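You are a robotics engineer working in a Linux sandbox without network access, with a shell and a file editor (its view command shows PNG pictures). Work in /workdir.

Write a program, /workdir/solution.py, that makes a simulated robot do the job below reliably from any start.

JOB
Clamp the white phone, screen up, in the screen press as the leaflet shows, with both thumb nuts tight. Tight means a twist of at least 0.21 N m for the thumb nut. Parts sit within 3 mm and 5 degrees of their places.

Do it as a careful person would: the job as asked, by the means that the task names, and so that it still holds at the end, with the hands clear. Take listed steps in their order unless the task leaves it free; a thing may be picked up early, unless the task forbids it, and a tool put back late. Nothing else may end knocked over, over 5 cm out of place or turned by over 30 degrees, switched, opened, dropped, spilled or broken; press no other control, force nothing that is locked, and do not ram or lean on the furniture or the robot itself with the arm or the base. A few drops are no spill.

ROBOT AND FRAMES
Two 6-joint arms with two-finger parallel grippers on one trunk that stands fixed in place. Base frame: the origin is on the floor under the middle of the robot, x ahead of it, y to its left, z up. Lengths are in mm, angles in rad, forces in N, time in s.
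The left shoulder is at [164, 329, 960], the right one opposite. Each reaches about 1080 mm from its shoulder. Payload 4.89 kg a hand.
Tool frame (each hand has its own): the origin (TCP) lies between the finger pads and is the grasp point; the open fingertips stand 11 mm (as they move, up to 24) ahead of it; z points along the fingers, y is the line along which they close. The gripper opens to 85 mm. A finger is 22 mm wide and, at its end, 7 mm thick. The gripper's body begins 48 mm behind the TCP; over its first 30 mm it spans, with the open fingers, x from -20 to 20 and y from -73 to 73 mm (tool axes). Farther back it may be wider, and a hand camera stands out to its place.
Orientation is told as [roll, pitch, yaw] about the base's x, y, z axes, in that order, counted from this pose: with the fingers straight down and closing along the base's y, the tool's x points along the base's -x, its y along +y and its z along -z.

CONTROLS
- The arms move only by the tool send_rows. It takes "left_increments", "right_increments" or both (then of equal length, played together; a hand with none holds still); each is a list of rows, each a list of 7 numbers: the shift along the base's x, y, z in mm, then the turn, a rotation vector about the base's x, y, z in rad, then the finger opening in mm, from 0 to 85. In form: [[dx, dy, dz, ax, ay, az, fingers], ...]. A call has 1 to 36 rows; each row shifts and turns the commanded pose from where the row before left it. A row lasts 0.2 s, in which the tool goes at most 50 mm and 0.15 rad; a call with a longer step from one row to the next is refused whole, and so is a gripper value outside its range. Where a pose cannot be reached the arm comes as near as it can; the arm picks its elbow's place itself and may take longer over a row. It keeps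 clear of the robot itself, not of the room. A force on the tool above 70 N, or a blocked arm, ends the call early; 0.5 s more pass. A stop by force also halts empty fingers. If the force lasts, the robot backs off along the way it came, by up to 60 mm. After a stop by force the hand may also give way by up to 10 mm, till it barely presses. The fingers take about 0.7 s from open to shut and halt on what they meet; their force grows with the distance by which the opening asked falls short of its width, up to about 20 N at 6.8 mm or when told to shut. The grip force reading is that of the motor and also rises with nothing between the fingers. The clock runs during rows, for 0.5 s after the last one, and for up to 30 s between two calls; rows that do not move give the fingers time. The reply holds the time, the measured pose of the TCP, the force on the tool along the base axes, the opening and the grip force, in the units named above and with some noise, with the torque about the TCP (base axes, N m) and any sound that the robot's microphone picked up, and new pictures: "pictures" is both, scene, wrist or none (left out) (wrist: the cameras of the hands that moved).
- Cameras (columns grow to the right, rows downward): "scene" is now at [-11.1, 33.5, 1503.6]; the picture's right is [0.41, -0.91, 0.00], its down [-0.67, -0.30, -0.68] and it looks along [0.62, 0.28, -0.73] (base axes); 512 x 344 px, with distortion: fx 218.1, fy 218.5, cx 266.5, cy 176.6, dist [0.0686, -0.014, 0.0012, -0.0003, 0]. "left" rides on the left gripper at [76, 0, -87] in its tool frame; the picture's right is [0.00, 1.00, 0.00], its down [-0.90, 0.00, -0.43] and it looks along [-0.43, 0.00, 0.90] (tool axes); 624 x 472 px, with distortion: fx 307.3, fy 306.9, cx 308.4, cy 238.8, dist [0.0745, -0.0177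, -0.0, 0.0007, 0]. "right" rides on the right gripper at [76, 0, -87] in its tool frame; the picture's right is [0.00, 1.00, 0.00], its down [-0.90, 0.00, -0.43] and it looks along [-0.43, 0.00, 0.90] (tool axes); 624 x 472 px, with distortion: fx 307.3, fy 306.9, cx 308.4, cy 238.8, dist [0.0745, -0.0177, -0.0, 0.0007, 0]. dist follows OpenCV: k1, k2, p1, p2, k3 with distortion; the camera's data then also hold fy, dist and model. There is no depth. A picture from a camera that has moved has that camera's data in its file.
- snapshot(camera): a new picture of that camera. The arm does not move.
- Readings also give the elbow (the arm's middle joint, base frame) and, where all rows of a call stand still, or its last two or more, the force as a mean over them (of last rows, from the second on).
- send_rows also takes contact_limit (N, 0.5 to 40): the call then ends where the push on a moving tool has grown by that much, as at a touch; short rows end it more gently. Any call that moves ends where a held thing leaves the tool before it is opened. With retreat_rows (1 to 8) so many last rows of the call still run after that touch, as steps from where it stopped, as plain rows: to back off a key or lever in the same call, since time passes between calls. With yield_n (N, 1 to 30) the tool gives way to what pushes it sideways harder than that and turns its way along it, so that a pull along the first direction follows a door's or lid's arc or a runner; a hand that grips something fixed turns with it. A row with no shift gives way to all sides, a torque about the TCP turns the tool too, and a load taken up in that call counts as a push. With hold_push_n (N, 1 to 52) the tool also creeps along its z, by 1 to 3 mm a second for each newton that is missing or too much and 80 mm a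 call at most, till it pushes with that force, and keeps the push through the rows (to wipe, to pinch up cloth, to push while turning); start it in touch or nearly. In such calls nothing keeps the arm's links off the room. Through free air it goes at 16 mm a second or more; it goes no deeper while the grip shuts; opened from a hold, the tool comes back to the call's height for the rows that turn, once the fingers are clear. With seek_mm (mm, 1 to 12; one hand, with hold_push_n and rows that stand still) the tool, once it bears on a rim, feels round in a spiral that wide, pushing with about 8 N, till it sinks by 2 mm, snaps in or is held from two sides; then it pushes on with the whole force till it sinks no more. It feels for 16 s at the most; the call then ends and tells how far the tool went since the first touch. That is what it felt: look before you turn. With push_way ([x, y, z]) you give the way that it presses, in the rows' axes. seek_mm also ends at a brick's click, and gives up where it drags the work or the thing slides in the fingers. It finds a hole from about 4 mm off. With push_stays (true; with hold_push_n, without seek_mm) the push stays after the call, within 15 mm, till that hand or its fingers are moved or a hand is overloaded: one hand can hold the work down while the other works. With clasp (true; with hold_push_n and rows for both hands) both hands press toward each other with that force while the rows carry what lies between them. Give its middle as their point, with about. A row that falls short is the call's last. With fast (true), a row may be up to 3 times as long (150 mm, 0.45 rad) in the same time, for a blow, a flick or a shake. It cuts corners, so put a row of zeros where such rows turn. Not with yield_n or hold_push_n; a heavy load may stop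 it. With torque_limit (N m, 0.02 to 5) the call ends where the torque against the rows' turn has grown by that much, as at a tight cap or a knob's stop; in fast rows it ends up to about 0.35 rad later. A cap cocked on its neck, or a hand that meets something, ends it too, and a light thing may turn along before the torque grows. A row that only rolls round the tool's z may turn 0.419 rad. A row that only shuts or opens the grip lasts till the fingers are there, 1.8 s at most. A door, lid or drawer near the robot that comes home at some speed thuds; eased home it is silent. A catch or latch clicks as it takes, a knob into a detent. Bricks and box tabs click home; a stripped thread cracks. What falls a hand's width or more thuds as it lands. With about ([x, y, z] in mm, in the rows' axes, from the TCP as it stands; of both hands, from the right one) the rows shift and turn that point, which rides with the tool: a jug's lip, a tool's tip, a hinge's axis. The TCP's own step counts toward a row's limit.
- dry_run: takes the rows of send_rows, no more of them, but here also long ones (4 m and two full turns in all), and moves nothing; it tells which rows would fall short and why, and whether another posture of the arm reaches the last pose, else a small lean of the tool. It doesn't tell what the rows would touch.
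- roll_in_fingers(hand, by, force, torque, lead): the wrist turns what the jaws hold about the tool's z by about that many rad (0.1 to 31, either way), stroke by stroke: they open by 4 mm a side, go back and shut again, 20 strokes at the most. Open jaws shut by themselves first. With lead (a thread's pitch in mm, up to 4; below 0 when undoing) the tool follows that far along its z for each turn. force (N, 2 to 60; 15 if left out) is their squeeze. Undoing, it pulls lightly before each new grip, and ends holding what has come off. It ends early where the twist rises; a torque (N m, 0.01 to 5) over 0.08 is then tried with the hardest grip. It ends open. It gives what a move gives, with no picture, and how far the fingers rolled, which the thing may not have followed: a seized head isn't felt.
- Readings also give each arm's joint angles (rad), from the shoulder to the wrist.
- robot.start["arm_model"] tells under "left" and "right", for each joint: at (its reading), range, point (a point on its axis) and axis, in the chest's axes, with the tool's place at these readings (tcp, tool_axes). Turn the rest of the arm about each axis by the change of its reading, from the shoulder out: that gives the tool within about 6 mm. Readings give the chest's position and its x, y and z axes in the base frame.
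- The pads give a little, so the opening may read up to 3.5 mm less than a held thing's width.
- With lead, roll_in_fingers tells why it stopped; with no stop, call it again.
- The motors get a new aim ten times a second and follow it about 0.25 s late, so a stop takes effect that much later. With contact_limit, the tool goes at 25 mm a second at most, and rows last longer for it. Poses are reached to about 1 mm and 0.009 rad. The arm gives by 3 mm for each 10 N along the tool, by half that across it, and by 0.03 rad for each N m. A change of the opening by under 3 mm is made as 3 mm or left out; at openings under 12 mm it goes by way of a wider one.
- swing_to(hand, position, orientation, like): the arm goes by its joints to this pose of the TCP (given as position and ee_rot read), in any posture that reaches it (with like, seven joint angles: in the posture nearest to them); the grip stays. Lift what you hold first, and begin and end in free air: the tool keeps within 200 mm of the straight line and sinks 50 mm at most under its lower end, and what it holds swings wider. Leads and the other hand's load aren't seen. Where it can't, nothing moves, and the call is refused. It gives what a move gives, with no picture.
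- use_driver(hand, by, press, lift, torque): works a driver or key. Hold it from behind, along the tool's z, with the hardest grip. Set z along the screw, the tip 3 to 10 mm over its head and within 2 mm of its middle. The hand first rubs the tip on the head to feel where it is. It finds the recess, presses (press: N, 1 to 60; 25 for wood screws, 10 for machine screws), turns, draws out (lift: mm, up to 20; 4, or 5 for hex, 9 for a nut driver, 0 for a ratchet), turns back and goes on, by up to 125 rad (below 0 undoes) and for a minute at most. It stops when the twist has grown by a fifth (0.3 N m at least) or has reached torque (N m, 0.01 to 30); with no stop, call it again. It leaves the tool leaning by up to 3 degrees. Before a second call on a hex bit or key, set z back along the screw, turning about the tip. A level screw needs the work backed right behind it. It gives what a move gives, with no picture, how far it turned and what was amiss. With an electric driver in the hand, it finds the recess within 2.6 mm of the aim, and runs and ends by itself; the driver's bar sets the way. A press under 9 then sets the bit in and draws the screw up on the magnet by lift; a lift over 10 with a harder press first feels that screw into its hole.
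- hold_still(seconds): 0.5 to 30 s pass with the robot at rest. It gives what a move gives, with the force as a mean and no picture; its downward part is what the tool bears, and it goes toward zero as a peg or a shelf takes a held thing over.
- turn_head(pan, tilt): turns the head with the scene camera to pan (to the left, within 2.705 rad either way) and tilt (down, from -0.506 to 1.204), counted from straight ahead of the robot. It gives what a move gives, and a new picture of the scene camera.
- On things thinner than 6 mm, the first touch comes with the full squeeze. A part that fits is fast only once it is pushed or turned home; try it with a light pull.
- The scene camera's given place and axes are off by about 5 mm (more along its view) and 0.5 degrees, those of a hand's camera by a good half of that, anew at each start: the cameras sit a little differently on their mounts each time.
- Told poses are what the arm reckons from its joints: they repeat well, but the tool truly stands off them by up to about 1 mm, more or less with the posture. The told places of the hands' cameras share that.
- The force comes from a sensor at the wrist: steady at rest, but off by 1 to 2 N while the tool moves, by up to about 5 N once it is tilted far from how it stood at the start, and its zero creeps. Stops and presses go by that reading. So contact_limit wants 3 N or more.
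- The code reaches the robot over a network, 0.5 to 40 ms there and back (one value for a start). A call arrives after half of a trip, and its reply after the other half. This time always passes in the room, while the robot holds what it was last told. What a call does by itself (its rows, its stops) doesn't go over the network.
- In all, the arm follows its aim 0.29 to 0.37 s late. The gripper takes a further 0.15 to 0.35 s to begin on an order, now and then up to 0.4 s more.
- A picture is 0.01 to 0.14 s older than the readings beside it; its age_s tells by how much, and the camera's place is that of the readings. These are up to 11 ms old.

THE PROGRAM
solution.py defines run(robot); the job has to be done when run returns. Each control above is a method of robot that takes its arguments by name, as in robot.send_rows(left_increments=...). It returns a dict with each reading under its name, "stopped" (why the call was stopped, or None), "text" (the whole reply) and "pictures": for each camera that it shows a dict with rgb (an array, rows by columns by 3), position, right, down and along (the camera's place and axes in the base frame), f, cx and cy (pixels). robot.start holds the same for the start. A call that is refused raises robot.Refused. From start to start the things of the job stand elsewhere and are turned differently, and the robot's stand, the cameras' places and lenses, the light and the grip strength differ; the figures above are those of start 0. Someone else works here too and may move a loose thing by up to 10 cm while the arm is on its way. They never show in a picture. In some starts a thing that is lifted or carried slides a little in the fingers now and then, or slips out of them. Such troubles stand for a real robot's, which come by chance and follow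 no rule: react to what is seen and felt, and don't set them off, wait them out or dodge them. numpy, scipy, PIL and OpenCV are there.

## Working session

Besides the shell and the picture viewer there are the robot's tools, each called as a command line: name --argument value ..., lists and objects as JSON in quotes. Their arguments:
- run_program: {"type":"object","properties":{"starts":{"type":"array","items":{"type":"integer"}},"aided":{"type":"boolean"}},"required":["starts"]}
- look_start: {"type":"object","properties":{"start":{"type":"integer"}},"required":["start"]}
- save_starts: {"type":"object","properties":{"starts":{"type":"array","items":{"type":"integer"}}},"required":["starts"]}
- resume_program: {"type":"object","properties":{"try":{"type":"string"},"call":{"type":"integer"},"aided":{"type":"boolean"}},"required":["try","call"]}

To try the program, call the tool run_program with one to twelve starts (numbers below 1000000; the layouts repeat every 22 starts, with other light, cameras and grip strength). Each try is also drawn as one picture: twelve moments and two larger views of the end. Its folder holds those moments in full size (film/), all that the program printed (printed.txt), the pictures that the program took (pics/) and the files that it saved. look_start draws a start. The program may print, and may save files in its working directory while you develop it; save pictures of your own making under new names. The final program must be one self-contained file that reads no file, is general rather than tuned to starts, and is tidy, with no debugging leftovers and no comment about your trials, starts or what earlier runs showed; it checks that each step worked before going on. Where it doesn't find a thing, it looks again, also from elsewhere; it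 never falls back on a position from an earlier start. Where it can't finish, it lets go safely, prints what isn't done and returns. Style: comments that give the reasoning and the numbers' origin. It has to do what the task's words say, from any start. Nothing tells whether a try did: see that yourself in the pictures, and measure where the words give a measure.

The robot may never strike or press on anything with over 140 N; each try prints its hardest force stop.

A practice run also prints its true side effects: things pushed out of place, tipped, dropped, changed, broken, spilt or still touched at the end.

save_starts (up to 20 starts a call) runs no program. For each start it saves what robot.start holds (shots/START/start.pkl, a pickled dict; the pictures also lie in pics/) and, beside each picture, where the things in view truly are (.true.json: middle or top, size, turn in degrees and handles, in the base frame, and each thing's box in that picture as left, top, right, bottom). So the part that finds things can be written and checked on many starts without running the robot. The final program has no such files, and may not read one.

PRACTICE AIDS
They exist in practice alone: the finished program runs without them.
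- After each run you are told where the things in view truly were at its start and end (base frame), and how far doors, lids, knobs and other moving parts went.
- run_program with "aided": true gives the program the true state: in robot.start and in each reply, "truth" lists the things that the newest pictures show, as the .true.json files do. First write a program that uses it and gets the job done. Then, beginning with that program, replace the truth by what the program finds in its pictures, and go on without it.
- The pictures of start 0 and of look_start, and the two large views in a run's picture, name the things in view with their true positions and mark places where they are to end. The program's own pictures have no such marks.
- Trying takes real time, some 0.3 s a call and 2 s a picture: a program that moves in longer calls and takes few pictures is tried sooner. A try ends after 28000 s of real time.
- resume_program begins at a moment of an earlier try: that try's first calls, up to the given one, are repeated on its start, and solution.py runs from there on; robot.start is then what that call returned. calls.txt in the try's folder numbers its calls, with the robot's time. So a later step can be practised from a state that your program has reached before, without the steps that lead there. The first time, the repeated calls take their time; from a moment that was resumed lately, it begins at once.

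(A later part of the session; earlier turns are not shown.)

```bash
cd /workdir && cat src/3_arm.py src/4_bench.py
```

```text
# --------------------------------------------------------------------------------- arm

class Setback(Exception):
    """A step did not work, but it can be tried again after a new look."""


class Failure(Exception):
    """The job cannot be finished."""


class Arm:
    """One arm: its readings, its geometry, and moves along given poses."""

    AIM_STEP, TURN_STEP = 1.0, 0.5 * DEGREE  # the motors take their aim in steps of this size

    def __init__(self, robot, hand):
        self.robot, self.hand = robot, hand
        model = robot.start["arm_model"][hand]
        joint, across = np.array(model["point"]), np.array(model["axis"][1])
        self.base = joint[0] + robot.start["chest position"]
        self.links = sum(norm(np.cross(joint[b] - joint[a], across)) for a, b in ((1, 3), (3, 4)))
        self.forearm_aside, self.wrist_aside = (joint[4:6] - joint[0]) @ across
        self.knuckle = abs((joint[6] - joint[5]) @ model["axis"][5])
        self.tool = (model["tcp"] - joint[5]) @ model["tool_axes"][2]
        self.note(robot.start)
        self.aim, self.fingers = self.T, min(self.opening, 85.0)

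    def note(self, reply):
        turn = Rotation.from_euler("xyz", reply[self.hand + "_ee_rot"]).as_rotvec()
        self.T = pose(reply[self.hand + "_position"], turn) @ FINGERS_DOWN
        self.opening = reply[self.hand + "_opening"]
        self.force = np.array(reply[self.hand + "_force"])
        self.torque = np.array(reply[self.hand + "_ft_torque"])

    def stance(self, T):
        """A pose as the arm makes it.

        Gives [swing of the shoulder, the wrist's distance, the TCP's height, the three wrist
        angles], where the forearm ends, and how much more the elbow could stretch.
        """
        wrist = T[:3, 3] - self.tool * T[:3, 2] - self.base
        swing = np.arctan2(wrist[1], wrist[0]) - np.arcsin(
            np.clip(self.wrist_aside / norm(wrist[:2]), -1, 1))
        out, across, _ = pose(turn=swing * UP)[:3, :3].T
        pitch = np.arctan2(T[:3, 2] @ out, -T[2, 2])
        lean = np.arcsin(np.clip(T[:3, 2] @ across, -1, 1))
        knuckle = out * np.cos(pitch) + UP * np.sin(pitch)
        twist = np.arctan2(-knuckle @ T[:3, 1], -knuckle @ T[:3, 0])
        wrist = wrist - self.knuckle * knuckle
        forearm_end = self.base + wrist + (self.forearm_aside - self.wrist_aside) * across
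        slack = self.links - np.hypot(wrist @ out, wrist[2])
        return np.array([swing, wrist @ out, T[2, 3], pitch, lean, twist]), forearm_end, slack

    def from_stance(self, stance):
        """The pose of a stance, drawn in where the elbow would have to be quite straight."""
        swing, distance, height, pitch, lean, twist = stance
        hand = (pose(turn=(0, -pitch, 0)) @ pose((self.knuckle, 0, 0), (lean, 0, 0))
                @ pose((0, 0, -self.tool), twist * UP) @ FINGERS_DOWN)
        rise = height - hand[2, 3] - self.base[2]
        distance = min(distance, np.sqrt(max((self.links - 3) ** 2 - rise ** 2, 0)))
        return pose(self.base, swing * UP) @ pose((distance, self.wrist_aside, rise)) @ hand

    def follow(self, poses, speed=25.0, spin=0.13, rest=1, **limit):
        """Go straight from pose to pose at speed mm a row. False if a given limit ended it."""
        rows, at = [], self.aim
        for T in poses:
            shift, turn = T[:3, 3] - at[:3, 3], turn_between(at, T)
            count = max(1, int(np.ceil(max(norm(shift) / speed, norm(turn) / spin))))
            rows += [(np.r_[shift, turn] / count).tolist() + [self.fingers]] * count
            at = T
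        rows += [[0.0] * 6 + [self.fingers]] * rest
        for first in range(0, len(rows), 36):
            reply = self.robot.send_rows(**{self.hand + "_increments": rows[first:first + 36]},
                                         **limit)
            self.note(reply)
            if reply["stopped"]:
                self.aim = self.T
                if limit and "asked" in reply["stopped"]:
                    return False
                raise Setback(reply["stopped"])
        self.aim = at
        if norm(at[:3, 3] - self.T[:3, 3]) > 8 or norm(turn_between(at, self.T)) > 0.06:
            self.aim = self.T
            raise Setback("the arm fell short")
        return True

    def shift(self, by, **options):
        return self.follow([moved(self.aim, by)], **options)

    def settle(self, goal):
        """Step the aim till the measured pose is the nearest one that the motors can take."""
        for _ in range(3):
            shift, turn = goal[:3, 3] - self.T[:3, 3], turn_between(self.T, goal)
            shift[np.abs(shift) < 0.55 * self.AIM_STEP] = 0
            turn[np.abs(turn) < 0.65 * self.TURN_STEP] = 0
            if not shift.any() and not turn.any():
                return
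            self.follow([moved(self.aim, shift, turn)])

    def set_fingers(self, opening):
        if opening != self.fingers:
            self.fingers = float(opening)
            self.follow([])

    def roll(self, **how):
        """Turn a nut along its thread; gives the angle rolled, and why it stopped if it did."""
        reply = self.robot.roll_in_fingers(hand=self.hand, lead=THREAD_LEAD, **how)
        self.note(self.robot.hold_still(seconds=0.5))
        self.aim, self.fingers = self.T, float(np.clip(self.opening, 0, 85))
        return reply["fingers rolled"], reply["stopped"] or ""


def hand_points(*openings):
    """Points over the gripper and its camera (tool frame), and the gap that each must keep."""
    fingers, body = [], []
    for opening, j in itertools.product(openings, (-1, 1)):
        end, half = fingertip(opening), opening / 2
        for back, thick in ((0, 7), (5, 8.5), (10, 10), (20, 13), (30, 14)):
            fingers += box(np.linspace(-11, 11, 5), j * (half + np.linspace(0, thick, 3)),
                           (end - back,))
        body += box((-15, 0, 15), j * (half + np.linspace(0, 31, 4)), (end - 38,))
    body += box((-20, -7, 7, 20), np.linspace(-73, 73, 12), (-48, -78))
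    body += [(x, y, z) for x, y in circle(45, count=16) for z in (-80, -110, -150, -200, -250)]
    body += box(np.linspace(52, 102, 5), np.linspace(-22, 22, 4), (-76, -112))  # the camera
    return np.array(fingers + body), np.r_[np.full(len(fingers), 0.3), np.full(len(body), 8.0)]


# ------------------------------------------------------------------------------- bench

class Bench:
    """What is known of the workplace.

    frame is the press's pose: x along it to the right, y away from the robot, z = 0 on the
    bench top. The maps are laid out in that frame.
    """

    XS, YS = np.arange(-640.0, 640, 2), np.arange(-400.0, 440, 2)
    STRANGER_HEIGHT = 32  # taken for what is no part of the kit: the tray stands 28 mm high

    def __init__(self, frame):
        self.frame, self.leaflet = frame, None
        self.loose, self.seated = {}, {}  # poses by name; a part in neither has to be found
        self.cover = np.zeros((len(self.YS), len(self.XS)), np.int8)  # bare 1, covered -1
        self.left = self.right = self.front = 0.0

    def things(self, without=None):
        known = [(PRESS, self.frame)] + ([] if self.leaflet is None else [(LEAFLET, self.leaflet)])
        return known + [(PARTS[name], T) for name, T in {**self.loose, **self.seated}.items()
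                        if name != without]

    def local(self, T):
        return inv(self.frame) @ T

    def find_leaflet(self, views):
        """Find the leaflet by its lower edge: white margin behind, bench before and beside."""
        def template(x, y):
            return ((np.abs(x) < 210) & (np.abs(y - 8) < 6),
                    (np.abs(x) < 245) & (np.abs(y) < 14) & ((y < -2) | (np.abs(x) > 216)))

        ys, total, seen = np.arange(0.0, 330, 2), 0, 0
        for view in views:
            uv, free = view.grid(self.frame, self.XS, ys, 0), view.uncovered([(PRESS, self.frame)])
            total = total + sample((view.likeness("grey") - view.likeness("table")) * free, uv)
            seen = seen + sample(free, uv)
        for _, x, y, angle in matches(total / np.maximum(seen, 1), np.minimum(seen, 1), self.XS, ys,
                                      template, 250, np.arange(-30, 31, 1.5) * DEGREE)[:1]:
            self.leaflet = self.frame @ pose((x, y, 0), angle * UP)

    def sketch(self, view):
        """First map of the bench top, from the scene camera."""
        colours = sample(view.rgb, view.grid(self.frame, self.XS, self.YS, 0))
        hue, saturation, value = cv2.split(cv2.cvtColor(cv2.blur(colours, (3, 3)),
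                                                        cv2.COLOR_RGB2HSV))
        low, high = HUES["table"]
        bare = (hue > low) & (hue < high) & (saturation > 0.25) & (value > 60)
        by_press = np.hypot(*np.meshgrid(self.XS, self.YS)) < 180
        bare &= np.abs(hue - np.median(hue[bare & by_press])) < 8  # the arms' caps are bluer
        self.cover[bare] = 1
        self.find_edges()

    def find_edges(self):
        """The bench's front and ends; an end counts as far off if the top runs off the map."""
        bare = cv2.morphologyEx((self.cover > 0).astype(np.uint8), cv2.MORPH_OPEN, np.ones((5, 5)))
        rows = [self.XS[row > 0] for row in bare[np.abs(self.YS + 60) < 170] if row.any()]
        columns = [self.YS[line > 0] for line in bare.T[np.abs(self.XS) < 280] if line.any()]
        self.left = -2000 if bare[:, :10].any() else np.percentile([r[0] for r in rows], 30)
        self.right = 2000 if bare[:, -10:].any() else np.percentile([r[-1] for r in rows], 70)
        self.front = np.percentile([line[0] for line in columns], 30)

    def search(self, view, name, heights=(0,)):
        """The pose of a part anywhere in a view, or None."""
        shape, others, best = PARTS[name], self.things(name), (0, None)
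        guesses = [T for T in spot(view, shape, self.frame, others, heights) if self.may_hold(T)]
        if shape is PHONE:
            guesses = [T for T in guesses[:30] if darkness(view, T, others) < 0.4]
        elif shape is PLATE:
            guesses = [T for T in guesses[:30] if darkness(view, T, others) > 0.5]
        for guess in guesses[:1 + 2 * len(heights)]:
            tries = [(0, ANYHOW)] if len(heights) > 1 else []
            if abs(self.local(guess)[2, 3]) < 1:
                tries.append((0.08, LYING))  # lying flat on the bench is the likelier pose
            for bonus, spread in tries:
                fit = Fit([view], shape, guess, others, spread, FAR)
                if (fit.good and fit.share > 0.55 and fit.match + bonus > best[0]
                        and self.may_hold(fit.T)):
                    best = (fit.match + bonus, fit.T)
        return best[1]

    def may_hold(self, T):
        x, y, z = self.local(T)[:3, 3]
        return self.left < x < self.right and y > self.front - 25 and -9 < z < 90

    def observe(self, view):
        """Bring the loose parts and the map up to date from a picture of the hand camera."""
        for name, T in list(self.loose.items()):
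            if norm(T[:3, 3] - view.T[:3, 3]) < 420:
                shape, others = PARTS[name], self.things(name)
                fit = Fit([view], shape, T, others, LYING, NEAR)
                if (fit.share > 0.4 and fit.match < 0.45
                        or shape is PLATE and darkness(view, T, others) < 0.3):
                    del self.loose[name]
                elif fit.share > 0.55 and fit.good:
                    self.loose[name] = fit.T
        for name in PARTS:
            if name not in self.loose and name not in self.seated:
                T = self.search(view, name)
                if T is not None:
                    self.loose[name] = T
        uv = view.grid(self.frame, self.XS, self.YS, 0)
        x, y, z = self.local(view.T)[:3, 3]
        steep = np.hypot(*np.meshgrid(self.XS - x, self.YS - y)) < 1.3 * z
        in_view, beside_parts, seen = (
            steep & (sample(view.uncovered(things, grow=5), uv) > 0.99)
            for things in ([], [(PARTS[name], T) for name, T in self.loose.items()], self.things()))
        self.cover[in_view & ~beside_parts & (self.cover < 0)] = 0  # a known part covered it
        self.cover[seen] = np.where(sample(view.likeness("table"), uv) > 0.3, 1, -1)[seen]

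    def cells(self, points):
        """Column and row in the height map (1 mm cells) of points in the bench's frame."""
        cells = np.round(points[:, :2] - (self.XS[0], self.YS[0])).astype(np.int32)
        return np.clip(cells, 0, (2 * len(self.XS) - 1, 2 * len(self.YS) - 1))

    def heights(self, without=None, grow=2):
        """How high things stand on each square mm, each grown sideways by grow mm."""
        covered = (self.cover < 0) & (self.YS[:, None] > self.front + 12)
        covered = cv2.resize(covered.astype(np.uint8), None, fx=2, fy=2,
                             interpolation=cv2.INTER_NEAREST)
        for shape, T in self.things():
            plan = cv2.convexHull(self.cells(apply(self.local(T), shape.corners)))
            cv2.fillConvexPoly(covered, plan, 0)
            cv2.polylines(covered, [plan], True, 0, 9)
        covered = cv2.morphologyEx(covered, cv2.MORPH_OPEN, np.ones((9, 9)))  # specks, shadows
        ground = covered.astype(np.float32) * self.STRANGER_HEIGHT
        for shape, T in self.things(without):
            own = inv(T) @ self.frame
            for solid in shape.solids:
                cells = self.cells(apply(self.local(T), solid.corners))
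                (c0, r0), (c1, r1) = cells.min(0), cells.max(0) + 1
                x, y = np.meshgrid(np.arange(c0, c1) + self.XS[0], np.arange(r0, r1) + self.YS[0])
                sky = apply(own, np.dstack([x, y, np.full(x.shape, 500)]))
                patch = ground[r0:r1, c0:c1]
                np.maximum(patch, 500 - solid.entry(sky, -own[:3, 2]), out=patch)
        for column, row in self.cells(np.array([(-STUD_X, 0), (STUD_X, 0)])):
            patch = ground[row - 6:row + 7, column - 6:column + 7]  # as wide as the hand's
            np.maximum(patch, STUD_TOP, out=patch)  # points lie apart, so that none misses it
        return cv2.dilate(ground, np.ones((2 * grow + 1,) * 2, np.uint8))

    def headroom(self, ground, T, points, gaps=0):
        """By how much points that ride with T could sink before one of them loses its gap."""
        here = apply(self.local(T), points)
        columns, rows = self.cells(here).T
        return (here[:, 2] - ground[rows, columns] - gaps).min()

    def sideroom(self, points):
        """How far points stay within the bench's ends, beyond which a wall may stand."""
        x = apply(inv(self.frame), points)[..., 0]
        return min(np.min(x) - self.left, self.right - np.max(x))
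```

```bash
cd /workdir && sed -n 1,340p src/5_job.py
```

```text
# --------------------------------------------------------------------------------- job

BENCH_HEIGHT = 740.0  # of a usual bench; only a first guess, the press is measured
ALL_HEIGHTS = (0, 12, 25, 40, 55, 70)  # where a part can come to lie: bench, base, stack, studs
OVER_GRASP = 32  # the last look is taken with the fingertips this far over their place
TIGHT = 0.21  # N m, as the job asks
PROOF, HARDEST = TIGHT + 0.03, 0.36  # with the sensor's noise; about where the fingers slip


def grasps(shape):
    """Ways to hold a part, best first: (cost, tool pose in its frame, opening, exact).

    Best is upright in the middle. Far off or by a wall the hand has to lean about the line
    along which the fingers close, which keeps them flat on the part, to take the part off its
    middle, or to lean a little sideways. Only an exact grasp is used to set a part in.
    """
    if shape.round:
        yaws, offsets, rolls = range(0, 360, 15), (0,), (0,)
    else:
        yaws, rolls = (0, 180), (0, 2, -2, 3.5, -3.5)
        offsets = (shape.length / 2 - 16) * np.linspace(-1, 1, 11)
    low, top = shape.grip
    end = fingertip(shape.width)
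    finger = np.array(box(np.linspace(-11, 11, 12), (0,), end - np.arange(0, 20, 1.0)))
    corners = box((-11, 11), (-shape.width / 2 - 7, shape.width / 2 + 7), (end,))
    most_pitch, most_offset = (0, 0) if shape.round else (10, 0) if shape is BAR else (20, 20)
    found = []
    for pitch, roll, raised in itertools.product(range(-60, 61, 5), rolls, (0, 2)):
        T = pose(turn=(roll * DEGREE, 0, 0)) @ pose(turn=(0, pitch * DEGREE, 0)) @ FINGERS_DOWN
        # The fingertips stay just off the bench, and so off the part that this one will lie on.
        gap = (3.5 if shape.round and not pitch else 1.2) + raised
        T = moved(T, (gap - apply(T, corners)[:, 2].min()) * UP)
        touching = apply(T, finger)
        touching = touching[(touching[:, 2] > low) & (touching[:, 2] < top)]
        if raised and roll or not len(touching):
            continue
        T = moved(T, -touching.mean(0) * (1, 1, 0))
        for yaw, offset, spare in itertools.product(yaws, offsets, (12, 6)):
            exact = abs(pitch) <= most_pitch and abs(offset) <= most_offset + 0.5 and not roll
            cost = (abs(pitch) / 10 + abs(offset) / 10 + abs(roll) + raised + (spare < 12) * 0.7
                    + (pitch > 0) * 0.3 + (not exact) * 4)
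            found.append((cost, pose((offset, 0, 0), yaw * DEGREE * UP) @ T,
                          shape.width + spare, exact))
    return sorted(found, key=lambda grasp: grasp[0])


class Job:
    def __init__(self, robot):
        self.robot = robot
        self.arm = self.bench = None
        self.camera_error = np.eye(4)  # from the hand camera's told pose to its true one
        self.held = None  # the name of the part in the hand,
        self.in_hand = self.as_picked = None  # its pose in the tool frame now and at the grasp
        self.studs = dict(zip(NUTS, (-STUD_X, STUD_X)))
        self.snug = set()  # the nuts that were felt to meet the bar
        self.to_do = [*PARTS, "tightening", "last check"]

    # ---- moving

    def sideroom(self, T, points):
        """How far hand and forearm stay off a wall; the forearm's end is 45 mm in radius."""
        return min(self.bench.sideroom(self.arm.stance(T)[1]) - 45,
                   self.bench.sideroom(apply(T, points)))

    def reaches(self, T, points, slack=5):
        stance, _, stretch = self.arm.stance(T)
        return stretch > slack and abs(stance[5]) < 2.9 and self.sideroom(T, points) > 0

    def route(self, start, goal, ground, points, gaps):
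        """Poses from start to goal that pass over everything and keep off the walls, or None.

        Blending the stances keeps every joint in its range. A held part stays as low as it
        can, so that it does not fall far if it slips.
        """
        arm = self.arm
        first, last = arm.stance(start)[0], arm.stance(goal)[0]
        change = np.abs(last - first)
        count = 2 + int(max(norm(goal[:3, 3] - start[:3, 3]) / 11, change[3:].sum() / 0.05))
        even = np.linspace(0, 1, count)
        timings = (even, ramp(even, 0, 0.6), ramp(even, 0.4, 1))
        least_room = min(0, self.sideroom(start, points), self.sideroom(goal, points)) - 3
        best = (np.inf, None)
        for swing, wrist in itertools.product(timings, timings):
            stances = first + np.c_[swing, even, even, wrist, wrist, wrist] * (last - first)
            path = [arm.from_stance(stance) for stance in stances]
            if min(self.sideroom(T, points) for T in path) < least_room:
                continue
            lift = np.array([max(0, -self.bench.headroom(ground, T, points, gaps)) for T in path])
            z = maximum_filter1d(np.where(lift > 0, stances[:, 2] + lift, 0), 3)
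            z = np.maximum(z, stances[:, 2])
            stances[:, 2] = np.minimum(np.maximum.accumulate(z),
                                       np.maximum.accumulate(z[::-1])[::-1])  # no dips
            if z.max() < best[0] - 20:
                best = (z.max(), [arm.from_stance(stance) for stance in stances])
            if lift.max() < 90:
                break
        return best[1]

    def travel(self, goal):
        arm, bench = self.arm, self.bench
        points, gaps = hand_points(arm.opening)
        if self.held:
            shape = PARTS[self.held]
            under = box(np.linspace(-0.5, 0.5, 13) * shape.length,
                        np.linspace(-0.5, 0.5, 5) * shape.width, (0,))
            points, gaps = np.r_[points, apply(self.in_hand, under)], np.r_[gaps, [0] * len(under)]
        # Any spot may hold a part that has been moved since it was seen.
        ground = np.maximum(bench.heights(grow=12), PLATE.height)
        gaps = gaps + 11
        legs = [self.route(arm.aim, goal, ground, points, gaps)]
        if legs[0] is None:
            hub = bench.frame @ pose((0, -120, 160), np.pi / 2 * UP) @ FINGERS_DOWN
            legs = [self.route(a, b, ground, points, gaps) for a, b in ((arm.aim, hub), (hub, goal))]
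            if any(leg is None for leg in legs):
                raise Setback("there is no free way")
        path = [T for leg in legs for T in leg]
        # The arm lags and cuts corners, so the ends of the rise and of the way count twice.
        arm.follow([path[0], *path[::2], path[-1], path[-1], goal], rest=2)

    def lower(self, depth, force):
        """Go straight down till the tool meets that force; gives the way that is left."""
        goal = self.arm.T[2, 3] - depth
        self.arm.shift(-depth * UP, speed=3, contact_limit=force)
        return self.arm.T[2, 3] - goal

    # ---- looking

    def picture(self):
        arm = self.arm
        view = View(self.robot.snapshot(camera=arm.hand)["pictures"][arm.hand])
        view.T = view.told @ self.camera_error
        view.hand = [(hand_shape(arm.opening), arm.T)]
        return view

    def look_at(self, target, distance, yaw=0.0, pitch=0.0):
        """A picture of a point, from as near to this yaw (from the bench's y) and pitch as goes."""
        bench, (points, gaps) = self.bench, hand_points(85)
        ground = np.maximum(bench.heights(grow=12), PLATE.height)
        # In the tool frame: the camera's place, and its line of sight that clears the fingers.
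        aimed = pose(-np.array([76, 0, -87]) - distance * np.array([-0.27, 0, 0.963]))
        options = itertools.product(np.arange(-1.5, 1.6, 0.25), np.arange(0, 0.8, 0.1),
                                    np.arange(-0.45, 0.5, 0.15))
        for turn, lean, roll in sorted(options, key=lambda o: abs(o[0]) / 2 + o[1] + abs(o[2])):
            T = (pose(target, (heading(bench.frame) + np.pi / 2 + yaw + turn) * UP)
                 @ pose(turn=(roll, -pitch - lean, 0)) @ FINGERS_DOWN @ aimed)
            if (self.reaches(T, points, slack=10) and self.sideroom(T, points) > 12
                    and bench.headroom(ground, T, points, gaps) > 12):
                self.arm.set_fingers(85)
                self.travel(T)
                return self.picture()
        raise Setback("there is no place to look from")

    def find_press(self):
        """Find press, leaflet and bench roughly with the scene camera, and choose the arm."""
        pan, head_tilt = self.robot.start["head pan, tilt"]
        picture, found = self.robot.start["pictures"]["scene"], []
        for turn in (0.3, -0.3, 0.7, -0.7, None):
            scene = View(picture)
            found = spot(scene, PRESS, pose(BENCH_HEIGHT * UP), [], least=0.35)
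            if found or turn is None:
                break
            picture = self.robot.turn_head(pan=pan + turn, tilt=head_tilt)["pictures"]["scene"]
        if not found:
            raise Failure("the press is not to be seen")
        self.bench = Bench(facing_away(found[0]))
        self.bench.sketch(scene)
        self.bench.find_leaflet([scene])
        self.arm, idle = sorted((Arm(self.robot, hand) for hand in ("left", "right")),
                                key=lambda arm: norm(arm.base - found[0][:3, 3]))
        self.park(idle)

    def park(self, idle):
        """Draw the idle arm in, and swing it outward till it is well off the working arm's way."""
        corners = apply(self.bench.frame, box((-330, 330), (-280, 200), (0,)))
        swept = cv2.convexHull(np.r_[corners, [self.arm.base]][:, :2].astype(np.float32))
        outward, (points, _) = np.sign(idle.base[1] - self.arm.base[1]), hand_points(85)
        stance = idle.stance(idle.T)[0]
        stance[1] = min(stance[1], 400)
        path = [idle.from_stance(stance)]
        while len(path) < 30 and cv2.pointPolygonTest(swept, path[-1][:2, 3].tolist(), True) > -350:
            stance[0] += 0.05 * outward
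            T = idle.from_stance(stance)
            if self.bench.sideroom(np.r_[apply(T, points), [idle.stance(T)[1]]]) < 100:
                break
            path.append(T)
        idle.follow(path, speed=40)

    def measure_press(self):
        """Measure the press from several sides, and with it how the camera sits on the hand.

        The press stands still while the hand turns and leans, which tells the two apart.
        """
        bench, views = self.bench, []
        for yaw in (0, 0.6, -0.6):
            view = self.look_at(apply(bench.frame, (0, 0, 20)), 320, yaw, pitch=0.15)
            fits = [Fit([view], PRESS, T, [], ANYHOW * (1, 1, 2, 0.05, 0.05, 1), FAR)
                    for T in spot(view, PRESS, bench.frame, [], (0, -25, 25), least=0.35)[:3]]
            if any(fit.good for fit in fits):
                bench.frame = facing_away(max(fits, key=lambda fit: fit.match).T)
                views.append(view)
                break
        else:
            raise Failure("the hand camera does not find the press")
        bench.find_leaflet(views)
        for yaw, pitch in ((0, 0.5), (1.4, 0.35), (1.4, 0), (-1.4, 0), (-1.4, 0.35)):
            views.append(self.look_at(apply(bench.frame, (0, 0, 20)), 225, yaw, pitch))
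        x, guess = np.zeros(12), bench.frame
        spread = np.array([4, 4, 8, 0.01, 0.01, 0.01, 10, 10, 10, 0.0005, 0.0005, 0.05])
        for reach in (20, *FAR, 2):
            edges = [Edges(view, PRESS, bench.frame, [], reach) for view in views]

            def misfit(x):
                self.camera_error, bench.frame = pose(x[:3], x[3:6]), guess @ pose(x[6:9], x[9:])
                for view in views:
                    view.T = view.told @ self.camera_error
                return np.concatenate([e.misfit(bench.frame) for e in edges])

            x = solve(misfit, np.concatenate([e.weight for e in edges]), x, spread, reach)
            error = misfit(x)
        if np.median(np.abs(error)) > 0.6:
            raise Setback("the pictures of the press do not agree")
        bench.find_leaflet(views)
        for view in views:
            bench.observe(view)
        return True

    def survey(self, wanted=None):
        """Look over the bench around the press, till the wanted part is found if one is named."""
        bench = self.bench
        places = [(170, -120), (-170, -120)]
        if wanted:
            places += [(-230, 90), (0, 90), (230, 90), (0, -200), (-400, -100)]
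        for x, y in places:
            view = self.look_at(apply(bench.frame, (x, y, 0)), 340)
            bench.observe(view)
            if wanted and wanted not in bench.loose:
                T = bench.search(view, wanted, ALL_HEIGHTS)
                if T is not None:
                    bench.loose[wanted] = T
            if wanted in bench.loose:
                break
        bench.find_edges()
        return True

    def locate(self, name):
        """Measure a part from close by; where it is not, look from other sides, then all over."""
        bench, shape = self.bench, PARTS[name]
        for yaw in (0, 0.9, -0.9, 0.4):
            if name not in bench.loose:
                self.survey(name)
            if name not in bench.loose:
                continue
            guess = bench.loose[name]
            # A nut on its stud can only be higher or lower, which shows best from the side.
            on_stud = name in NUTS and self.seat_error(name, guess)[0] < 5
            view = self.look_at(guess[:3, 3], 260 if shape is BAR else 220, yaw, 0.45 * on_stud)
            bench.observe(view)
            if on_stud:
                fit = max((Fit([view], NUT, moved(self.seat(name), z * UP), bench.things(name),
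                               ON_STUD) for z in (0, 5, 10)), key=lambda fit: fit.match)
                fit = Fit([view], NUT, fit.T, bench.things(name), ON_STUD, FINE)
            else:
                fit = Fit([view], shape, guess, bench.things(name), ANYHOW / 5)
            T = fit.T if fit.good and fit.match > 0.75 else bench.search(view, name, ALL_HEIGHTS)
            if T is None and fit.good:
                T = fit.T
            if T is not None:
                bench.loose[name] = T
                return view
            if not yaw:
                bench.loose[name] = guess
            else:
                bench.loose.pop(name, None)
        raise Failure(f"the {name} is not to be found")

    # ---- handling

    def seat(self, name, turned=0.0):
        x = self.studs.get(name, 0)
        return self.bench.frame @ pose((x, 0, SEAT_HEIGHT[name]), turned * UP)

    def seat_error(self, name, T):
        """How far a pose is beside a part's seat and above it, and by what angle it is off."""
        off = inv(self.seat(name)) @ T
        twist = 0 if PARTS[name].round else abs(np.arcsin(off[1, 0]))
        return norm(off[:2, 3]), off[2, 3], max(tilt(off), twist)

    def choose_grasp(self, options, T, ground, slack=5):
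        """The best of these grasps that the arm reaches and that has room, or None."""
        best, hands = (np.inf, None), {}
        for option in options:
            cost, grasp, opening, _ = option
            if cost > best[0]:
                break
            if opening not in hands:
                hands[opening] = hand_points(opening, opening - 6)
            (points, gaps), tool = hands[opening], T @ grasp
            if (self.reaches(tool, points, slack)
                    and self.reaches(moved(tool, OVER_GRASP * UP), points, slack)
                    and self.bench.headroom(ground, tool, points, gaps) > 0
                    and apply(grasp, points[gaps > 1])[:, 2].min() > 22):
                stance, _, stretch = self.arm.stance(tool)
                cost += 0.2 * abs(stance[5]) + ramp(stretch, 25, 0)
                if cost < best[0]:
                    best = (cost, option)
        return best[1]

    def pick(self, name, far_view):
        """Take a part up; tells whether the grasp is one to set it in with."""
        arm, bench, shape = self.arm, self.bench, PARTS[name]
        options, before = grasps(shape), bench.loose[name]
        choice = self.choose_grasp(options, before, bench.heights(name))
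        if choice is None:
            raise Setback(f"there is no room to take the {name}")
        _, grasp, opening, exact = choice
        self.travel(moved(before @ grasp, OVER_GRASP * UP))
        view = self.picture()
        others = bench.things(name)
        there = Fit([view], shape, before, others, ANYHOW / 5, FAR)
        bench.observe(view)
        if not there.good or norm(there.T[:3, 3] - before[:3, 3]) > 4:
            bench.loose.setdefault(name, before)
            raise Setback(f"the {name} is not where it was")
        T = bench.loose[name] = Fit([far_view, view], shape, there.T, others, ANYHOW / 5).T
        here = bench.local(T)
        if tilt(here) < 3 * DEGREE and abs(here[2, 3]) < 2:  # it lies flat on the bench
            T = bench.frame @ pose(here[:3, 3] * (1, 1, 0.4), heading(here) * UP)
        goal = T @ grasp
        if bench.headroom(bench.heights(name, grow=0), goal, *hand_points(opening)) < -1.5:
            raise Setback(f"something has come to lie by the {name}")
        arm.set_fingers(opening)
        arm.follow([moved(goal, (shape.height + 2) * UP)], speed=10)
        arm.settle(moved(goal, (shape.height + 2) * UP))
        if self.lower(arm.T[2, 3] - goal[2, 3], force=8) > 2:
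            raise Setback(f"the fingers met something over the {name}")
        arm.set_fingers(0)
        if not -4.5 < arm.opening - shape.width < 2.5:
            raise Setback(f"the fingers did not get the {name}")
        self.held, self.in_hand = name, inv(arm.T) @ T
```

```bash
cd /workdir && sed -n 340,660p src/5_job.py; cat src/9_debug.py; cat dev/lib.py
```

```text
        self.held, self.in_hand = name, inv(arm.T) @ T
        self.in_hand[1, 3] = inv(grasp)[1, 3]  # the fingers have centred it
        if shape.round:  # so that, as with the other parts, its own y joins the fingers
            self.in_hand = self.in_hand @ pose(turn=heading(grasp) * UP)
        self.as_picked = self.in_hand
        del bench.loose[name]
        arm.shift(OVER_GRASP * UP, speed=8, rest=2)
        self.measure_held(self.picture())
        return exact

    def measure_held(self, view):
        """See how the part sits in the fingers, where it may have slid. Gives shape and pose."""
        arm, shape = self.arm, PARTS[self.held]
        if arm.opening < shape.width - 6:
            raise Setback(f"the {self.held} has left the fingers")
        if "pad" in self.held:
            shape = pad_shape(shape.stuff, arm.opening + 0.3)  # rubber narrows in the grip
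        # Between flat fingers it can only slide along them and pivot about the line joining them.
        guess = arm.T @ moved(self.as_picked, (self.in_hand - self.as_picked)[:3, 3] * (1, 0, 1),
                              turn_between(self.as_picked, self.in_hand) * (0, 1, 0))
        best = Fit([view], shape, guess, [], HELD, FINE)
        for slide, sink, droop in sorted(itertools.product((0, 8, -8), (0, 6), (0, 0.15, -0.15)),
                                         key=np.count_nonzero):
            fit = Fit([view], shape, guess @ pose((slide, 0, -sink), (0, droop, 0)), [], HELD, FAR)
            if fit.good and fit.match > best.match + 0.03:
                best = fit
            if best.good and best.match > 0.75:
                break
        if not best.good:
            raise Setback(f"the {self.held} is not seen clearly in the fingers")
        self.in_hand = inv(arm.T) @ best.T
        return shape, best.T

    def let_go(self):
        """Open just clear of the part, and rise."""
        arm, name = self.arm, self.held
        self.bench.loose[name], self.held = arm.T @ self.in_hand, None
        arm.set_fingers(PARTS[name].width + 9)
        self.rise()

    def rise(self):
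        stance = self.arm.stance(self.arm.aim)[0]
        self.arm.follow([self.arm.from_stance(stance + (0, 0, OVER_GRASP, 0, 0, 0))], speed=12)

    def put_aside(self):
        """Lay the held part on the nearest bare spot where it can be taken up well."""
        arm, bench, shape = self.arm, self.bench, PARTS[self.held]
        ground, (points, gaps) = bench.heights(grow=5), hand_points(shape.width + 9, shape.width)
        upright = [option for option in grasps(shape) if option[0] < 0.1]
        plan = np.array(box(np.linspace(-0.5, 0.5, 25) * (shape.length + 14),
                            np.linspace(-0.5, 0.5, 9) * (shape.width + 14), (1,)))
        unseen = cv2.morphologyEx((bench.cover == 0).astype(np.uint8), cv2.MORPH_OPEN,
                                  np.ones((5, 5)))
        here = bench.local(arm.T @ self.as_picked)
        spots = itertools.product(np.arange(-300, 301, 12), np.arange(bench.front + 40, 100, 12),
                                  np.arange(-90, 91, 15) * DEGREE)
        best = (np.inf, None)
        for cost, x, y, turn in sorted((np.hypot(x - here[0, 3], y - here[1, 3]) + 50 * abs(turn),
                                        x, y, turn) for x, y, turn in spots):
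            if cost > best[0]:
                break
            spot_here = pose((x, y, 0), (heading(here) + turn) * UP)
            T, footprint = bench.frame @ spot_here, apply(spot_here, plan)
            if footprint[:, 1].min() < bench.front + 15 or bench.headroom(ground, T, plan) < 0:
                continue
            tool = T @ inv(self.as_picked)
            if (self.reaches(tool, points) and self.reaches(moved(tool, OVER_GRASP * UP), points)
                    and bench.headroom(ground, tool, points, gaps) > -1.5):
                columns, rows = bench.cells(footprint).T // 2
                cost += 300 * unseen[rows, columns].mean()
                cost += 1000 * (not self.choose_grasp(upright, T, ground, slack=25))
                cost += 5 * max(0, 185 - bench.sideroom(T[:3, 3]))
                if cost < best[0]:
                    best = (cost, tool)
        if best[1] is None:
            raise Failure(f"there is no room to lay the {self.held} down")
        self.travel(moved(best[1], OVER_GRASP * UP))
        self.lower(OVER_GRASP + 1.5, force=8)
        self.in_hand = self.as_picked
        self.let_go()

    def line_up(self, name, turned, height):
        """Bring the held part over its seat, its underside at that height over the bench.

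        Part and press are measured in the same picture, so the arm's own errors drop out.
        """
        arm, bench = self.arm, self.bench
        over_seat = bench.local(moved(self.seat(name, turned), (height - SEAT_HEIGHT[name]) * UP))
        for _ in range(4):
            view = self.picture()
            others = [self.measure_held(view)] + bench.things()[1:]
            press = Fit([view], PRESS, bench.frame, others, FIXED, FINE).T
            goal = press @ over_seat @ inv(self.in_hand)
            if self.slid_far():
                raise Setback(f"the {name} has slid far in the fingers")
            shift, turn = goal[:3, 3] - arm.T[:3, 3], turn_between(arm.T, goal)
            if norm(shift) > 1.5 or norm(turn) > DEGREE:
                arm.follow([moved(arm.aim, shift, turn)], speed=5, spin=0.04, rest=2)
            arm.settle(goal)
            if norm(shift) < 5 and norm(turn) < 2 * DEGREE:
                break
        return goal

    def slid_far(self):
        return (norm(turn_between(self.as_picked, self.in_hand)) > 12 * DEGREE
                or norm(self.as_picked[:3, 3] - self.in_hand[:3, 3]) > 12)

    def set_in(self, name):
        """Carry the held part to the press and lower it onto its seat, or a nut onto its stud."""
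        arm, bench, shape = self.arm, self.bench, PARTS[name]
        mouth = STUD_TOP if shape in (BAR, NUT) else GUIDE_TOP
        rest = STUD_TOP - 4 if shape is NUT else SEAT_HEIGHT[name]  # a nut's thread begins 4 mm in
        ground, (points, gaps) = bench.heights(grow=1), hand_points(shape.width + 9, shape.width)
        if self.slid_far():
            raise Setback(f"the {name} has slid far in the fingers")
        if shape is NUT:
            ways = [heading(bench.local(self.at_nut(name, rest) @ self.in_hand))]
        else:
            ways = [0, np.pi]
        tools = []
        for turned in ways:
            tool = self.seat(name, turned) @ inv(self.in_hand)
            over = moved(tool, (mouth + 11 - SEAT_HEIGHT[name]) * UP)
            if self.reaches(over, points, 2) and bench.headroom(ground, tool, points, gaps) > -2:
                change = arm.stance(over)[0] - arm.stance(arm.T)[0]
                tools.append((abs(change[5]), turned, over))
        if not tools:
            raise Setback(f"the {name} cannot be set in as it is held")
        _, turned, over = min(tools, key=lambda entry: entry[0])
        self.travel(over)
        self.line_up(name, turned, mouth + 11)
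        self.lower(9, force=7)
        # If it catches, the next tries feel one step of the aim to either side.
        for aside in ((0, 0), (0, 0), (0.8, 0), (-0.8, 0), (0, 0.8), (0, -0.8)):
            goal = self.line_up(name, turned, mouth + 2)
            if any(aside):
                arm.settle(moved(goal, bench.frame[:3, :2] @ aside))
            for depth, force in ((mouth - 6, 7), (rest - 1.5, 12)):
                under = bench.local(arm.T @ self.in_hand)[2, 3]
                if under > depth + 1 and self.lower(under - depth, force) > 1.5:
                    break
            under = bench.local(arm.T @ self.in_hand)[2, 3]
            if under > rest + 1.5:
                self.measure_held(self.picture())
                under = bench.local(arm.T @ self.in_hand)[2, 3]
            if under < rest + 2:
                break
            arm.shift((mouth + 3 - under) * UP, speed=5, rest=2)
        else:
            raise Setback(f"the {name} does not go in")
        if shape is NUT:  # a first turn about the stud, so that the thread holds it
            axis, start = pose(self.seat(name)[:3, 3]), arm.aim
            arm.follow([axis @ pose(-angle * THREAD_LEAD / (2 * np.pi) * UP, -angle * UP)
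                        @ inv(axis) @ start for angle in np.arange(0.12, 2.5, 0.12)])
        self.let_go()

    def recover(self):
        """After a setback: free the hand, so that the part can be looked for anew."""
        arm = self.arm
        arm.follow([], rest=3)
        if self.held and arm.opening > PARTS[self.held].width - 6:
            self.rise()
            self.put_aside()
            return
        if self.held:
            below = self.bench.local(arm.T @ self.in_hand)
            self.bench.loose[self.held] = self.bench.frame @ pose(below[:3, 3] * (1, 1, 0),
                                                                  heading(below) * UP)
            self.held = None
        elif arm.fingers == 0 and arm.opening > 3:
            arm.set_fingers(min(arm.opening + 8, 85))
        self.rise()

    def is_seated(self, name, T, spare=2.0):
        """Whether a part lies on its seat, well within the job's 3 mm and 5 degrees."""
        beside, above, angle = self.seat_error(name, T)
        return beside < 2.2 and angle < 3.5 * DEGREE and -2.5 < above < spare

    def mount(self, name):
        """Look where a part is and bring it one step nearer to its seat. True once it is there."""
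        bench = self.bench
        view = self.locate(name)
        T = bench.loose[name]
        # The bar rocks on the boss, so each nut is run down only as far as keeps it level.
        if self.is_seated(name, T, 0.7 if name in NUTS and name not in self.snug else 2.0):
            bench.seated[name] = bench.loose.pop(name)
            return True
        if name in NUTS and self.is_seated(name, T, STUD_TOP - 2 - SEAT_HEIGHT[name]):
            self.run_down(name)
        elif self.pick(name, view):
            self.set_in(name)
        else:
            self.put_aside()
        return False

    # ---- the nuts

    def at_nut(self, name, height):
        """The tool around a nut whose underside is at that height.

        A stroke of the wrist turns 2.6 rad clockwise; from this yaw the camera stays on the
        robot's side of the stud, away from the leaflet.
        """
        place = (self.studs[name], 0, height + 3.5 + fingertip(NUT.width))
        return self.bench.frame @ pose(place, (np.pi / 2 + 1.3) * UP) @ FINGERS_DOWN

    def take_nut(self, name, height):
        """Bring the open fingers down around a nut on its stud."""
        arm, goal = self.arm, self.at_nut(name, height)
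        arm.set_fingers(NUT.width + 13)
        self.travel(arm.from_stance(arm.stance(goal)[0] + (0, 0, 24, 0, 0, 0)))
        arm.follow([moved(goal, 14 * UP)], speed=8)
        arm.settle(moved(goal, 14 * UP))
        if self.lower(arm.T[2, 3] - goal[2, 3], force=8) > 2:
            raise Setback(f"the fingers met something over the {name}")
        arm.settle(goal)

    def run_down(self, name):
        """Turn a nut by the angle that its height over the bar calls for."""
        arm, bench = self.arm, self.bench
        sink = THREAD_LEAD / (2 * np.pi)  # mm for each rad
        height = bench.local(bench.loose[name])[2, 3]
        self.take_nut(name, height)
        for _ in range(4):  # one call ends after a minute
            rolled, stopped = arm.roll(by=min(31, (height - SEAT_HEIGHT[name]) / sink))
            height -= rolled * sink
            if stopped or height < SEAT_HEIGHT[name] + 0.1:
                break
            arm.follow([self.at_nut(name, height)], rest=2)
            arm.settle(self.at_nut(name, height))
        if stopped:
            self.snug.add(name)
        bench.loose[name] = moved(self.seat(name), (height - SEAT_HEIGHT[name]) * UP)
        self.rise()

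    def twist(self, name, angle, torque):
        """Turn a seated nut on by that angle at most; tells whether it took that torque."""
        self.take_nut(name, SEAT_HEIGHT[name])
        _, stopped = self.arm.roll(by=angle, torque=torque)
        self.rise()
        return "rose to the torque" in stopped

    def tighten(self):
        """Tighten the nuts by turns, since each eases a little when the other is drawn up."""
        if not all([self.twist(name, 2.6, PROOF) for name in NUTS[::-1]]):
            return False
        for name in 2 * NUTS[::-1]:
            self.twist(name, 1.6, HARDEST)
        return all([self.twist(name, 1.6, PROOF) for name in NUTS[::-1]])

    # ---- the whole job

    def inspect(self):
        """See that the bar and the nuts still sit right; the bar holds all that lies under it."""
        bench = self.bench
        view = self.look_at(self.seat("bridge bar")[:3, 3], 240)
        fits = {name: Fit([view], PARTS[name], self.seat(name), bench.things(name), ANYHOW / 5)
                for name in ("bridge bar", *NUTS)}
        return all(fit.good and self.is_seated(name, fit.T) for name, fit in fits.items())

    def withdraw(self):
        """Lay down what is still held, and take the hand well up and back from the bench."""
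        arm = self.arm
        try:
            self.recover()
        except (Setback, Failure):
            if self.held:  # it can go nowhere else, so it is set down on what lies below
                self.lower(self.bench.local(arm.T @ self.in_hand)[2, 3], force=7)
                self.let_go()
        self.travel(self.bench.frame @ pose((0, -200, 260), np.pi / 2 * UP) @ FINGERS_DOWN)

    def insist(self, what, tries, step, *arguments):
        """Repeat a step till it tells that it is done, and free the hand after each setback."""
        troubled = False
        for _ in range(tries):
            try:
                if troubled:
                    self.recover()
                    troubled = False
                if step(*arguments):
                    return
            except Setback as setback:
                print(f"{what}: {setback}; trying again")
                troubled = True
        raise Failure(f"{what} did not work out")

    def work(self):
        self.find_press()
        self.insist("measuring the press", 3, self.measure_press)
        self.insist("looking over the bench", 3, self.survey)
        for name in PARTS:
            self.insist(f"fitting the {name}", 18, self.mount, name)
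            self.to_do.remove(name)
        self.insist("tightening the nuts", 8, self.tighten)
        self.to_do.remove("tightening")
        self.insist("the last check", 3, self.inspect)


def facing_away(T):
    """The level pose at T whose y points away from the robot; the press is the same both ways."""
    angle = heading(T) + (0 if T[:2, 1] @ T[:2, 3] > 0 else np.pi)
    return pose(T[:3, 3], angle * UP)


def run(robot):
    job, troubles = Job(robot), (Failure, Setback, robot.Refused)
    try:
        job.work()
        print(f"The phone is clamped; each thumb nut took a twist of {PROOF:.2f} N m or more.")
    except troubles as trouble:
        print(f"Stopped: {trouble}. Not done: {', '.join(job.to_do)}.")
    try:
        if job.arm:
            job.withdraw()
    except troubles as trouble:
        print(f"The hand could not be drawn back: {trouble}.")


# ---- DEV ONLY
import pickle, time, functools, traceback
np.set_printoptions(precision=2, suppress=True, linewidth=200)
_log = []; _calls = []; _clock = [0]; _t0 = time.time()
def LOG(*a):
    _log.append(f'{_clock[0]:6.1f} #{len(_calls):<3d} ' + ' '.join(str(x) for x in a))
def _s(T): return f'{T[:3,3]} {np.degrees(Rotation.from_matrix(T[:3,:3]).as_euler("xyz")).round(1)}'
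class _Proxy:
    def __init__(s, r): s._r = r; s.start = r.start; s.Refused = r.Refused
    def __getattr__(s, n):
        f = getattr(s._r, n)
        def g(**k):
            o = f(**k); _calls.append((n, k, {a: b for a, b in o.items() if a != 'pictures'})); _clock[0] = o.get('clock', _clock[0])
            h = 'left' if 'left_increments' in k or k.get('hand') == 'left' else 'right'
            extra = [l for l in o['text'].split('\n') if not l.startswith(('left', 'right', 'chest', 'head', 'clock', 'taken', 'stops so'))]
            if extra or 'contact_limit' in k or n == 'hold_still':
                LOG('   ', n, {a: b for a, b in k.items() if 'incr' not in a and a != 'hand'}, [e[:24] + '.. as asked' if 'as was asked' in e else e[:130] for e in extra], o.get(h + '_position'), o.get(h + '_ee_rot') if n != 'send_rows' else '', 'F', o.get(h + '_force'), 'T', o.get(h + '_ft_torque'), o.get(h + '_opening'))
            return o
        return g
def _wrap(cls, name, after):
    f = getattr(cls, name)
    @functools.wraps(f)
    def g(self, *a, **k):
        try: r = f(self, *a, **k)
        except (Setback, Failure) as e:
            if not hasattr(e, 'seen'): e.seen = 1; LOG('!!', name, str(e)[:120])
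            raise
        m = after(self, r, *a, **k)
        if m: LOG(name, m)
        return r
    setattr(cls, name, g)
def _b(j): b = j.bench; return f'press {_s(b.frame)} leaflet {None if b.leaflet is None else _s(b.local(b.leaflet))} edges {b.left} {b.right} {b.front}'
_wrap(Job, 'find_press', lambda j, r: j.arm.hand + ' ' + _b(j))
_wrap(Job, 'measure_press', lambda j, r: _b(j) + ' cam ' + _s(j.camera_error))
_wrap(Job, 'survey', lambda j, r, *a: f'{a} edges {j.bench.left} {j.bench.right} {j.bench.front} ' + '; '.join(f'{n[:9]} {T[:3,3].round()}' for n, T in j.bench.loose.items()))
_wrap(Job, 'locate', lambda j, r, n, *a: f'{n} {_s(j.bench.loose[n])} local {_s(j.bench.local(j.bench.loose[n]))}')
_wrap(Job, 'pick', lambda j, r, n, *a: f'{n} exact={r} grasp {_s(inv(j.as_picked) @ FINGERS_DOWN)} open {j.arm.opening} slack {j.arm.stance(j.arm.T)[2]:.0f} side {j.sideroom(j.arm.T, hand_points(60)[0]):.0f}')
_fit = Fit.__init__; _last = [None]
def _fi(s, *a, **k): _fit(s, *a, **k); _last[0] = s
Fit.__init__ = _fi
_wrap(Job, 'measure_held', lambda j, r, *a: f'slid {_s(inv(j.as_picked) @ j.in_hand)} at {_s(j.bench.local(r[1]))} m {_last[0].match:.2f}')
for _n in ('set_in', 'put_aside', 'recover', 'mount', 'run_down', 'tighten', 'inspect', 'withdraw'):
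    _wrap(Job, _n, lambda j, r, *a: f'{a} done {"" if r is None else r}')
for _n in ('travel', 'look_at', 'line_up'):
    _wrap(Job, _n, lambda j, r, *a, **k: None)
_states = {}
def _keep(j, r):
    b = j.bench; _states[len(_calls)] = dict(tool=j.arm.T, opening=j.arm.opening, frame=b.frame, cam=j.camera_error, loose=dict(b.loose), seated=dict(b.seated), leaflet=b.leaflet, held=j.held, in_hand=j.in_hand, as_picked=j.as_picked, edges=(b.left, b.right, b.front))
_wrap(Job, 'picture', _keep)
_run = run
def run(robot):
    _log.clear(); _calls.clear()
    try: _run(_Proxy(robot))
    except Exception:
        LOG(traceback.format_exc()); raise
    finally:
        LOG('real', round(time.time() - _t0), 'cpu', round(time.process_time()))
        open('log.txt', 'w').write('\n'.join(_log) + '\n')
        pickle.dump(_states, open('states.pkl', 'wb'))
import pickle,time,json,glob,sys,re
exec(''.join(open(f).read() for f in sorted(glob.glob('/workdir/src/[1-5]_*.py'))))
np.set_printoptions(precision=2,suppress=True,linewidth=200)
def S(T): return f'{T[:3,3]} {np.degrees(Rotation.from_matrix(T[:3,:3]).as_euler("xyz"))}'
def P(p,e): return pose(p,Rotation.from_euler('xyz',np.radians(e)).as_rotvec())
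def nums(s): return [np.array(x.split(),float) for x in re.findall(r'\[([-0-9. e]+)\]',s)]
_st=pickle.load(open('/workdir/shots/0/start.pkl','rb'))
MOUNT=inv(P(_st['left_position'],np.degrees(_st['left_ee_rot']))@FINGERS_DOWN)@View(_st['pictures']['left']).told
class Run:
    def __init__(s,d):
        s.name=d; s.d=d='/workdir/runs/'+d; s.log=open(d+'/log.txt').read().split('\n')
        s.hand=[l for l in s.log if 'find_press' in l][0].split()[3]
        v=nums([l for l in s.log if 'measure_press press' in l][0]); s.frame=P(v[0],v[1]); s.cam=P(v[-2],v[-1]); s.leaflet=s.frame@P(v[2],v[3])
        s.snaps=[int(l.split()[0]) for l in open(d+'/calls.txt') if l.strip().endswith('snapshot')]
        fs=sorted(glob.glob(f'{d}/pics/*_{s.hand}.png'),key=lambda f:int(f.split('/')[-1].split('_')[0]))[1:]
        s.files=dict(zip(s.snaps,fs)); s.states={}
        try: s.states=pickle.load(open(d+'/states.pkl','rb'))
        except FileNotFoundError:
            st=pickle.load(open(f'/workdir/shots/{d.split("start")[-1]}/start.pkl','rb')); h=s.hand
            s.mount=inv(P(st[h+'_position'],np.degrees(st[h+'_ee_rot']))@FINGERS_DOWN)@View(st['pictures'][h]).told
        else: last=s.states[max(s.states)]; s.frame,s.cam=last['frame'],last['cam']
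    def view(s,n,opening=85):
        f=s.files[n]; p=json.load(open(f[:-3]+'json')); p['rgb']=cv2.imread(f)[:,:,::-1]
        v=View(p); v.T=v.told@s.cam; v.n=n
        if s.states: v.st=s.states[n]; v.tool,v.opening=v.st['tool'],v.st['opening']
        else: v.tool,v.opening=v.told@inv(s.mount),opening
        v.hand=[(hand_shape(v.opening),v.tool)]; return v
def draw(v,things=(),edges=(),z=2,crop=None):
    im=cv2.resize(v.rgb[:,:,::-1].astype(np.uint8),None,fx=z,fy=z,interpolation=cv2.INTER_CUBIC)
    def dot(p,c): cv2.circle(im,tuple(int(round(a)) for a in (np.array(p)+.5)*z-.5),1 if z>1.5 else 0,c,-1)
    for sh,T in things:
        for so in sh.solids:
            r=outline(v,so,T,step=5)
            if r and (so.traced or sh is PRESS): [dot(p,(255,255,255)) for p in r[1]]
    for e in edges:
        if e.count: [dot(p,(0,255,0) if w>0.2 else (0,0,255)) for p,w in zip(e.found,e.weight)]
    if crop: im=im[int(crop[1]*z):int(crop[3]*z),int(crop[0]*z):int(crop[2]*z)].copy()
    cv2.putText(im,str(v.n),(5,20),0,0.6,(0,255,255),2); return im
def save(ims,cols=3):
    ims=list(ims)
    while len(ims)%cols: ims.append(ims[0]*0)
    cv2.imwrite('/workdir/view/a.png',np.vstack([np.hstack(ims[i:i+cols]) for i in range(0,len(ims),cols)]))
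```

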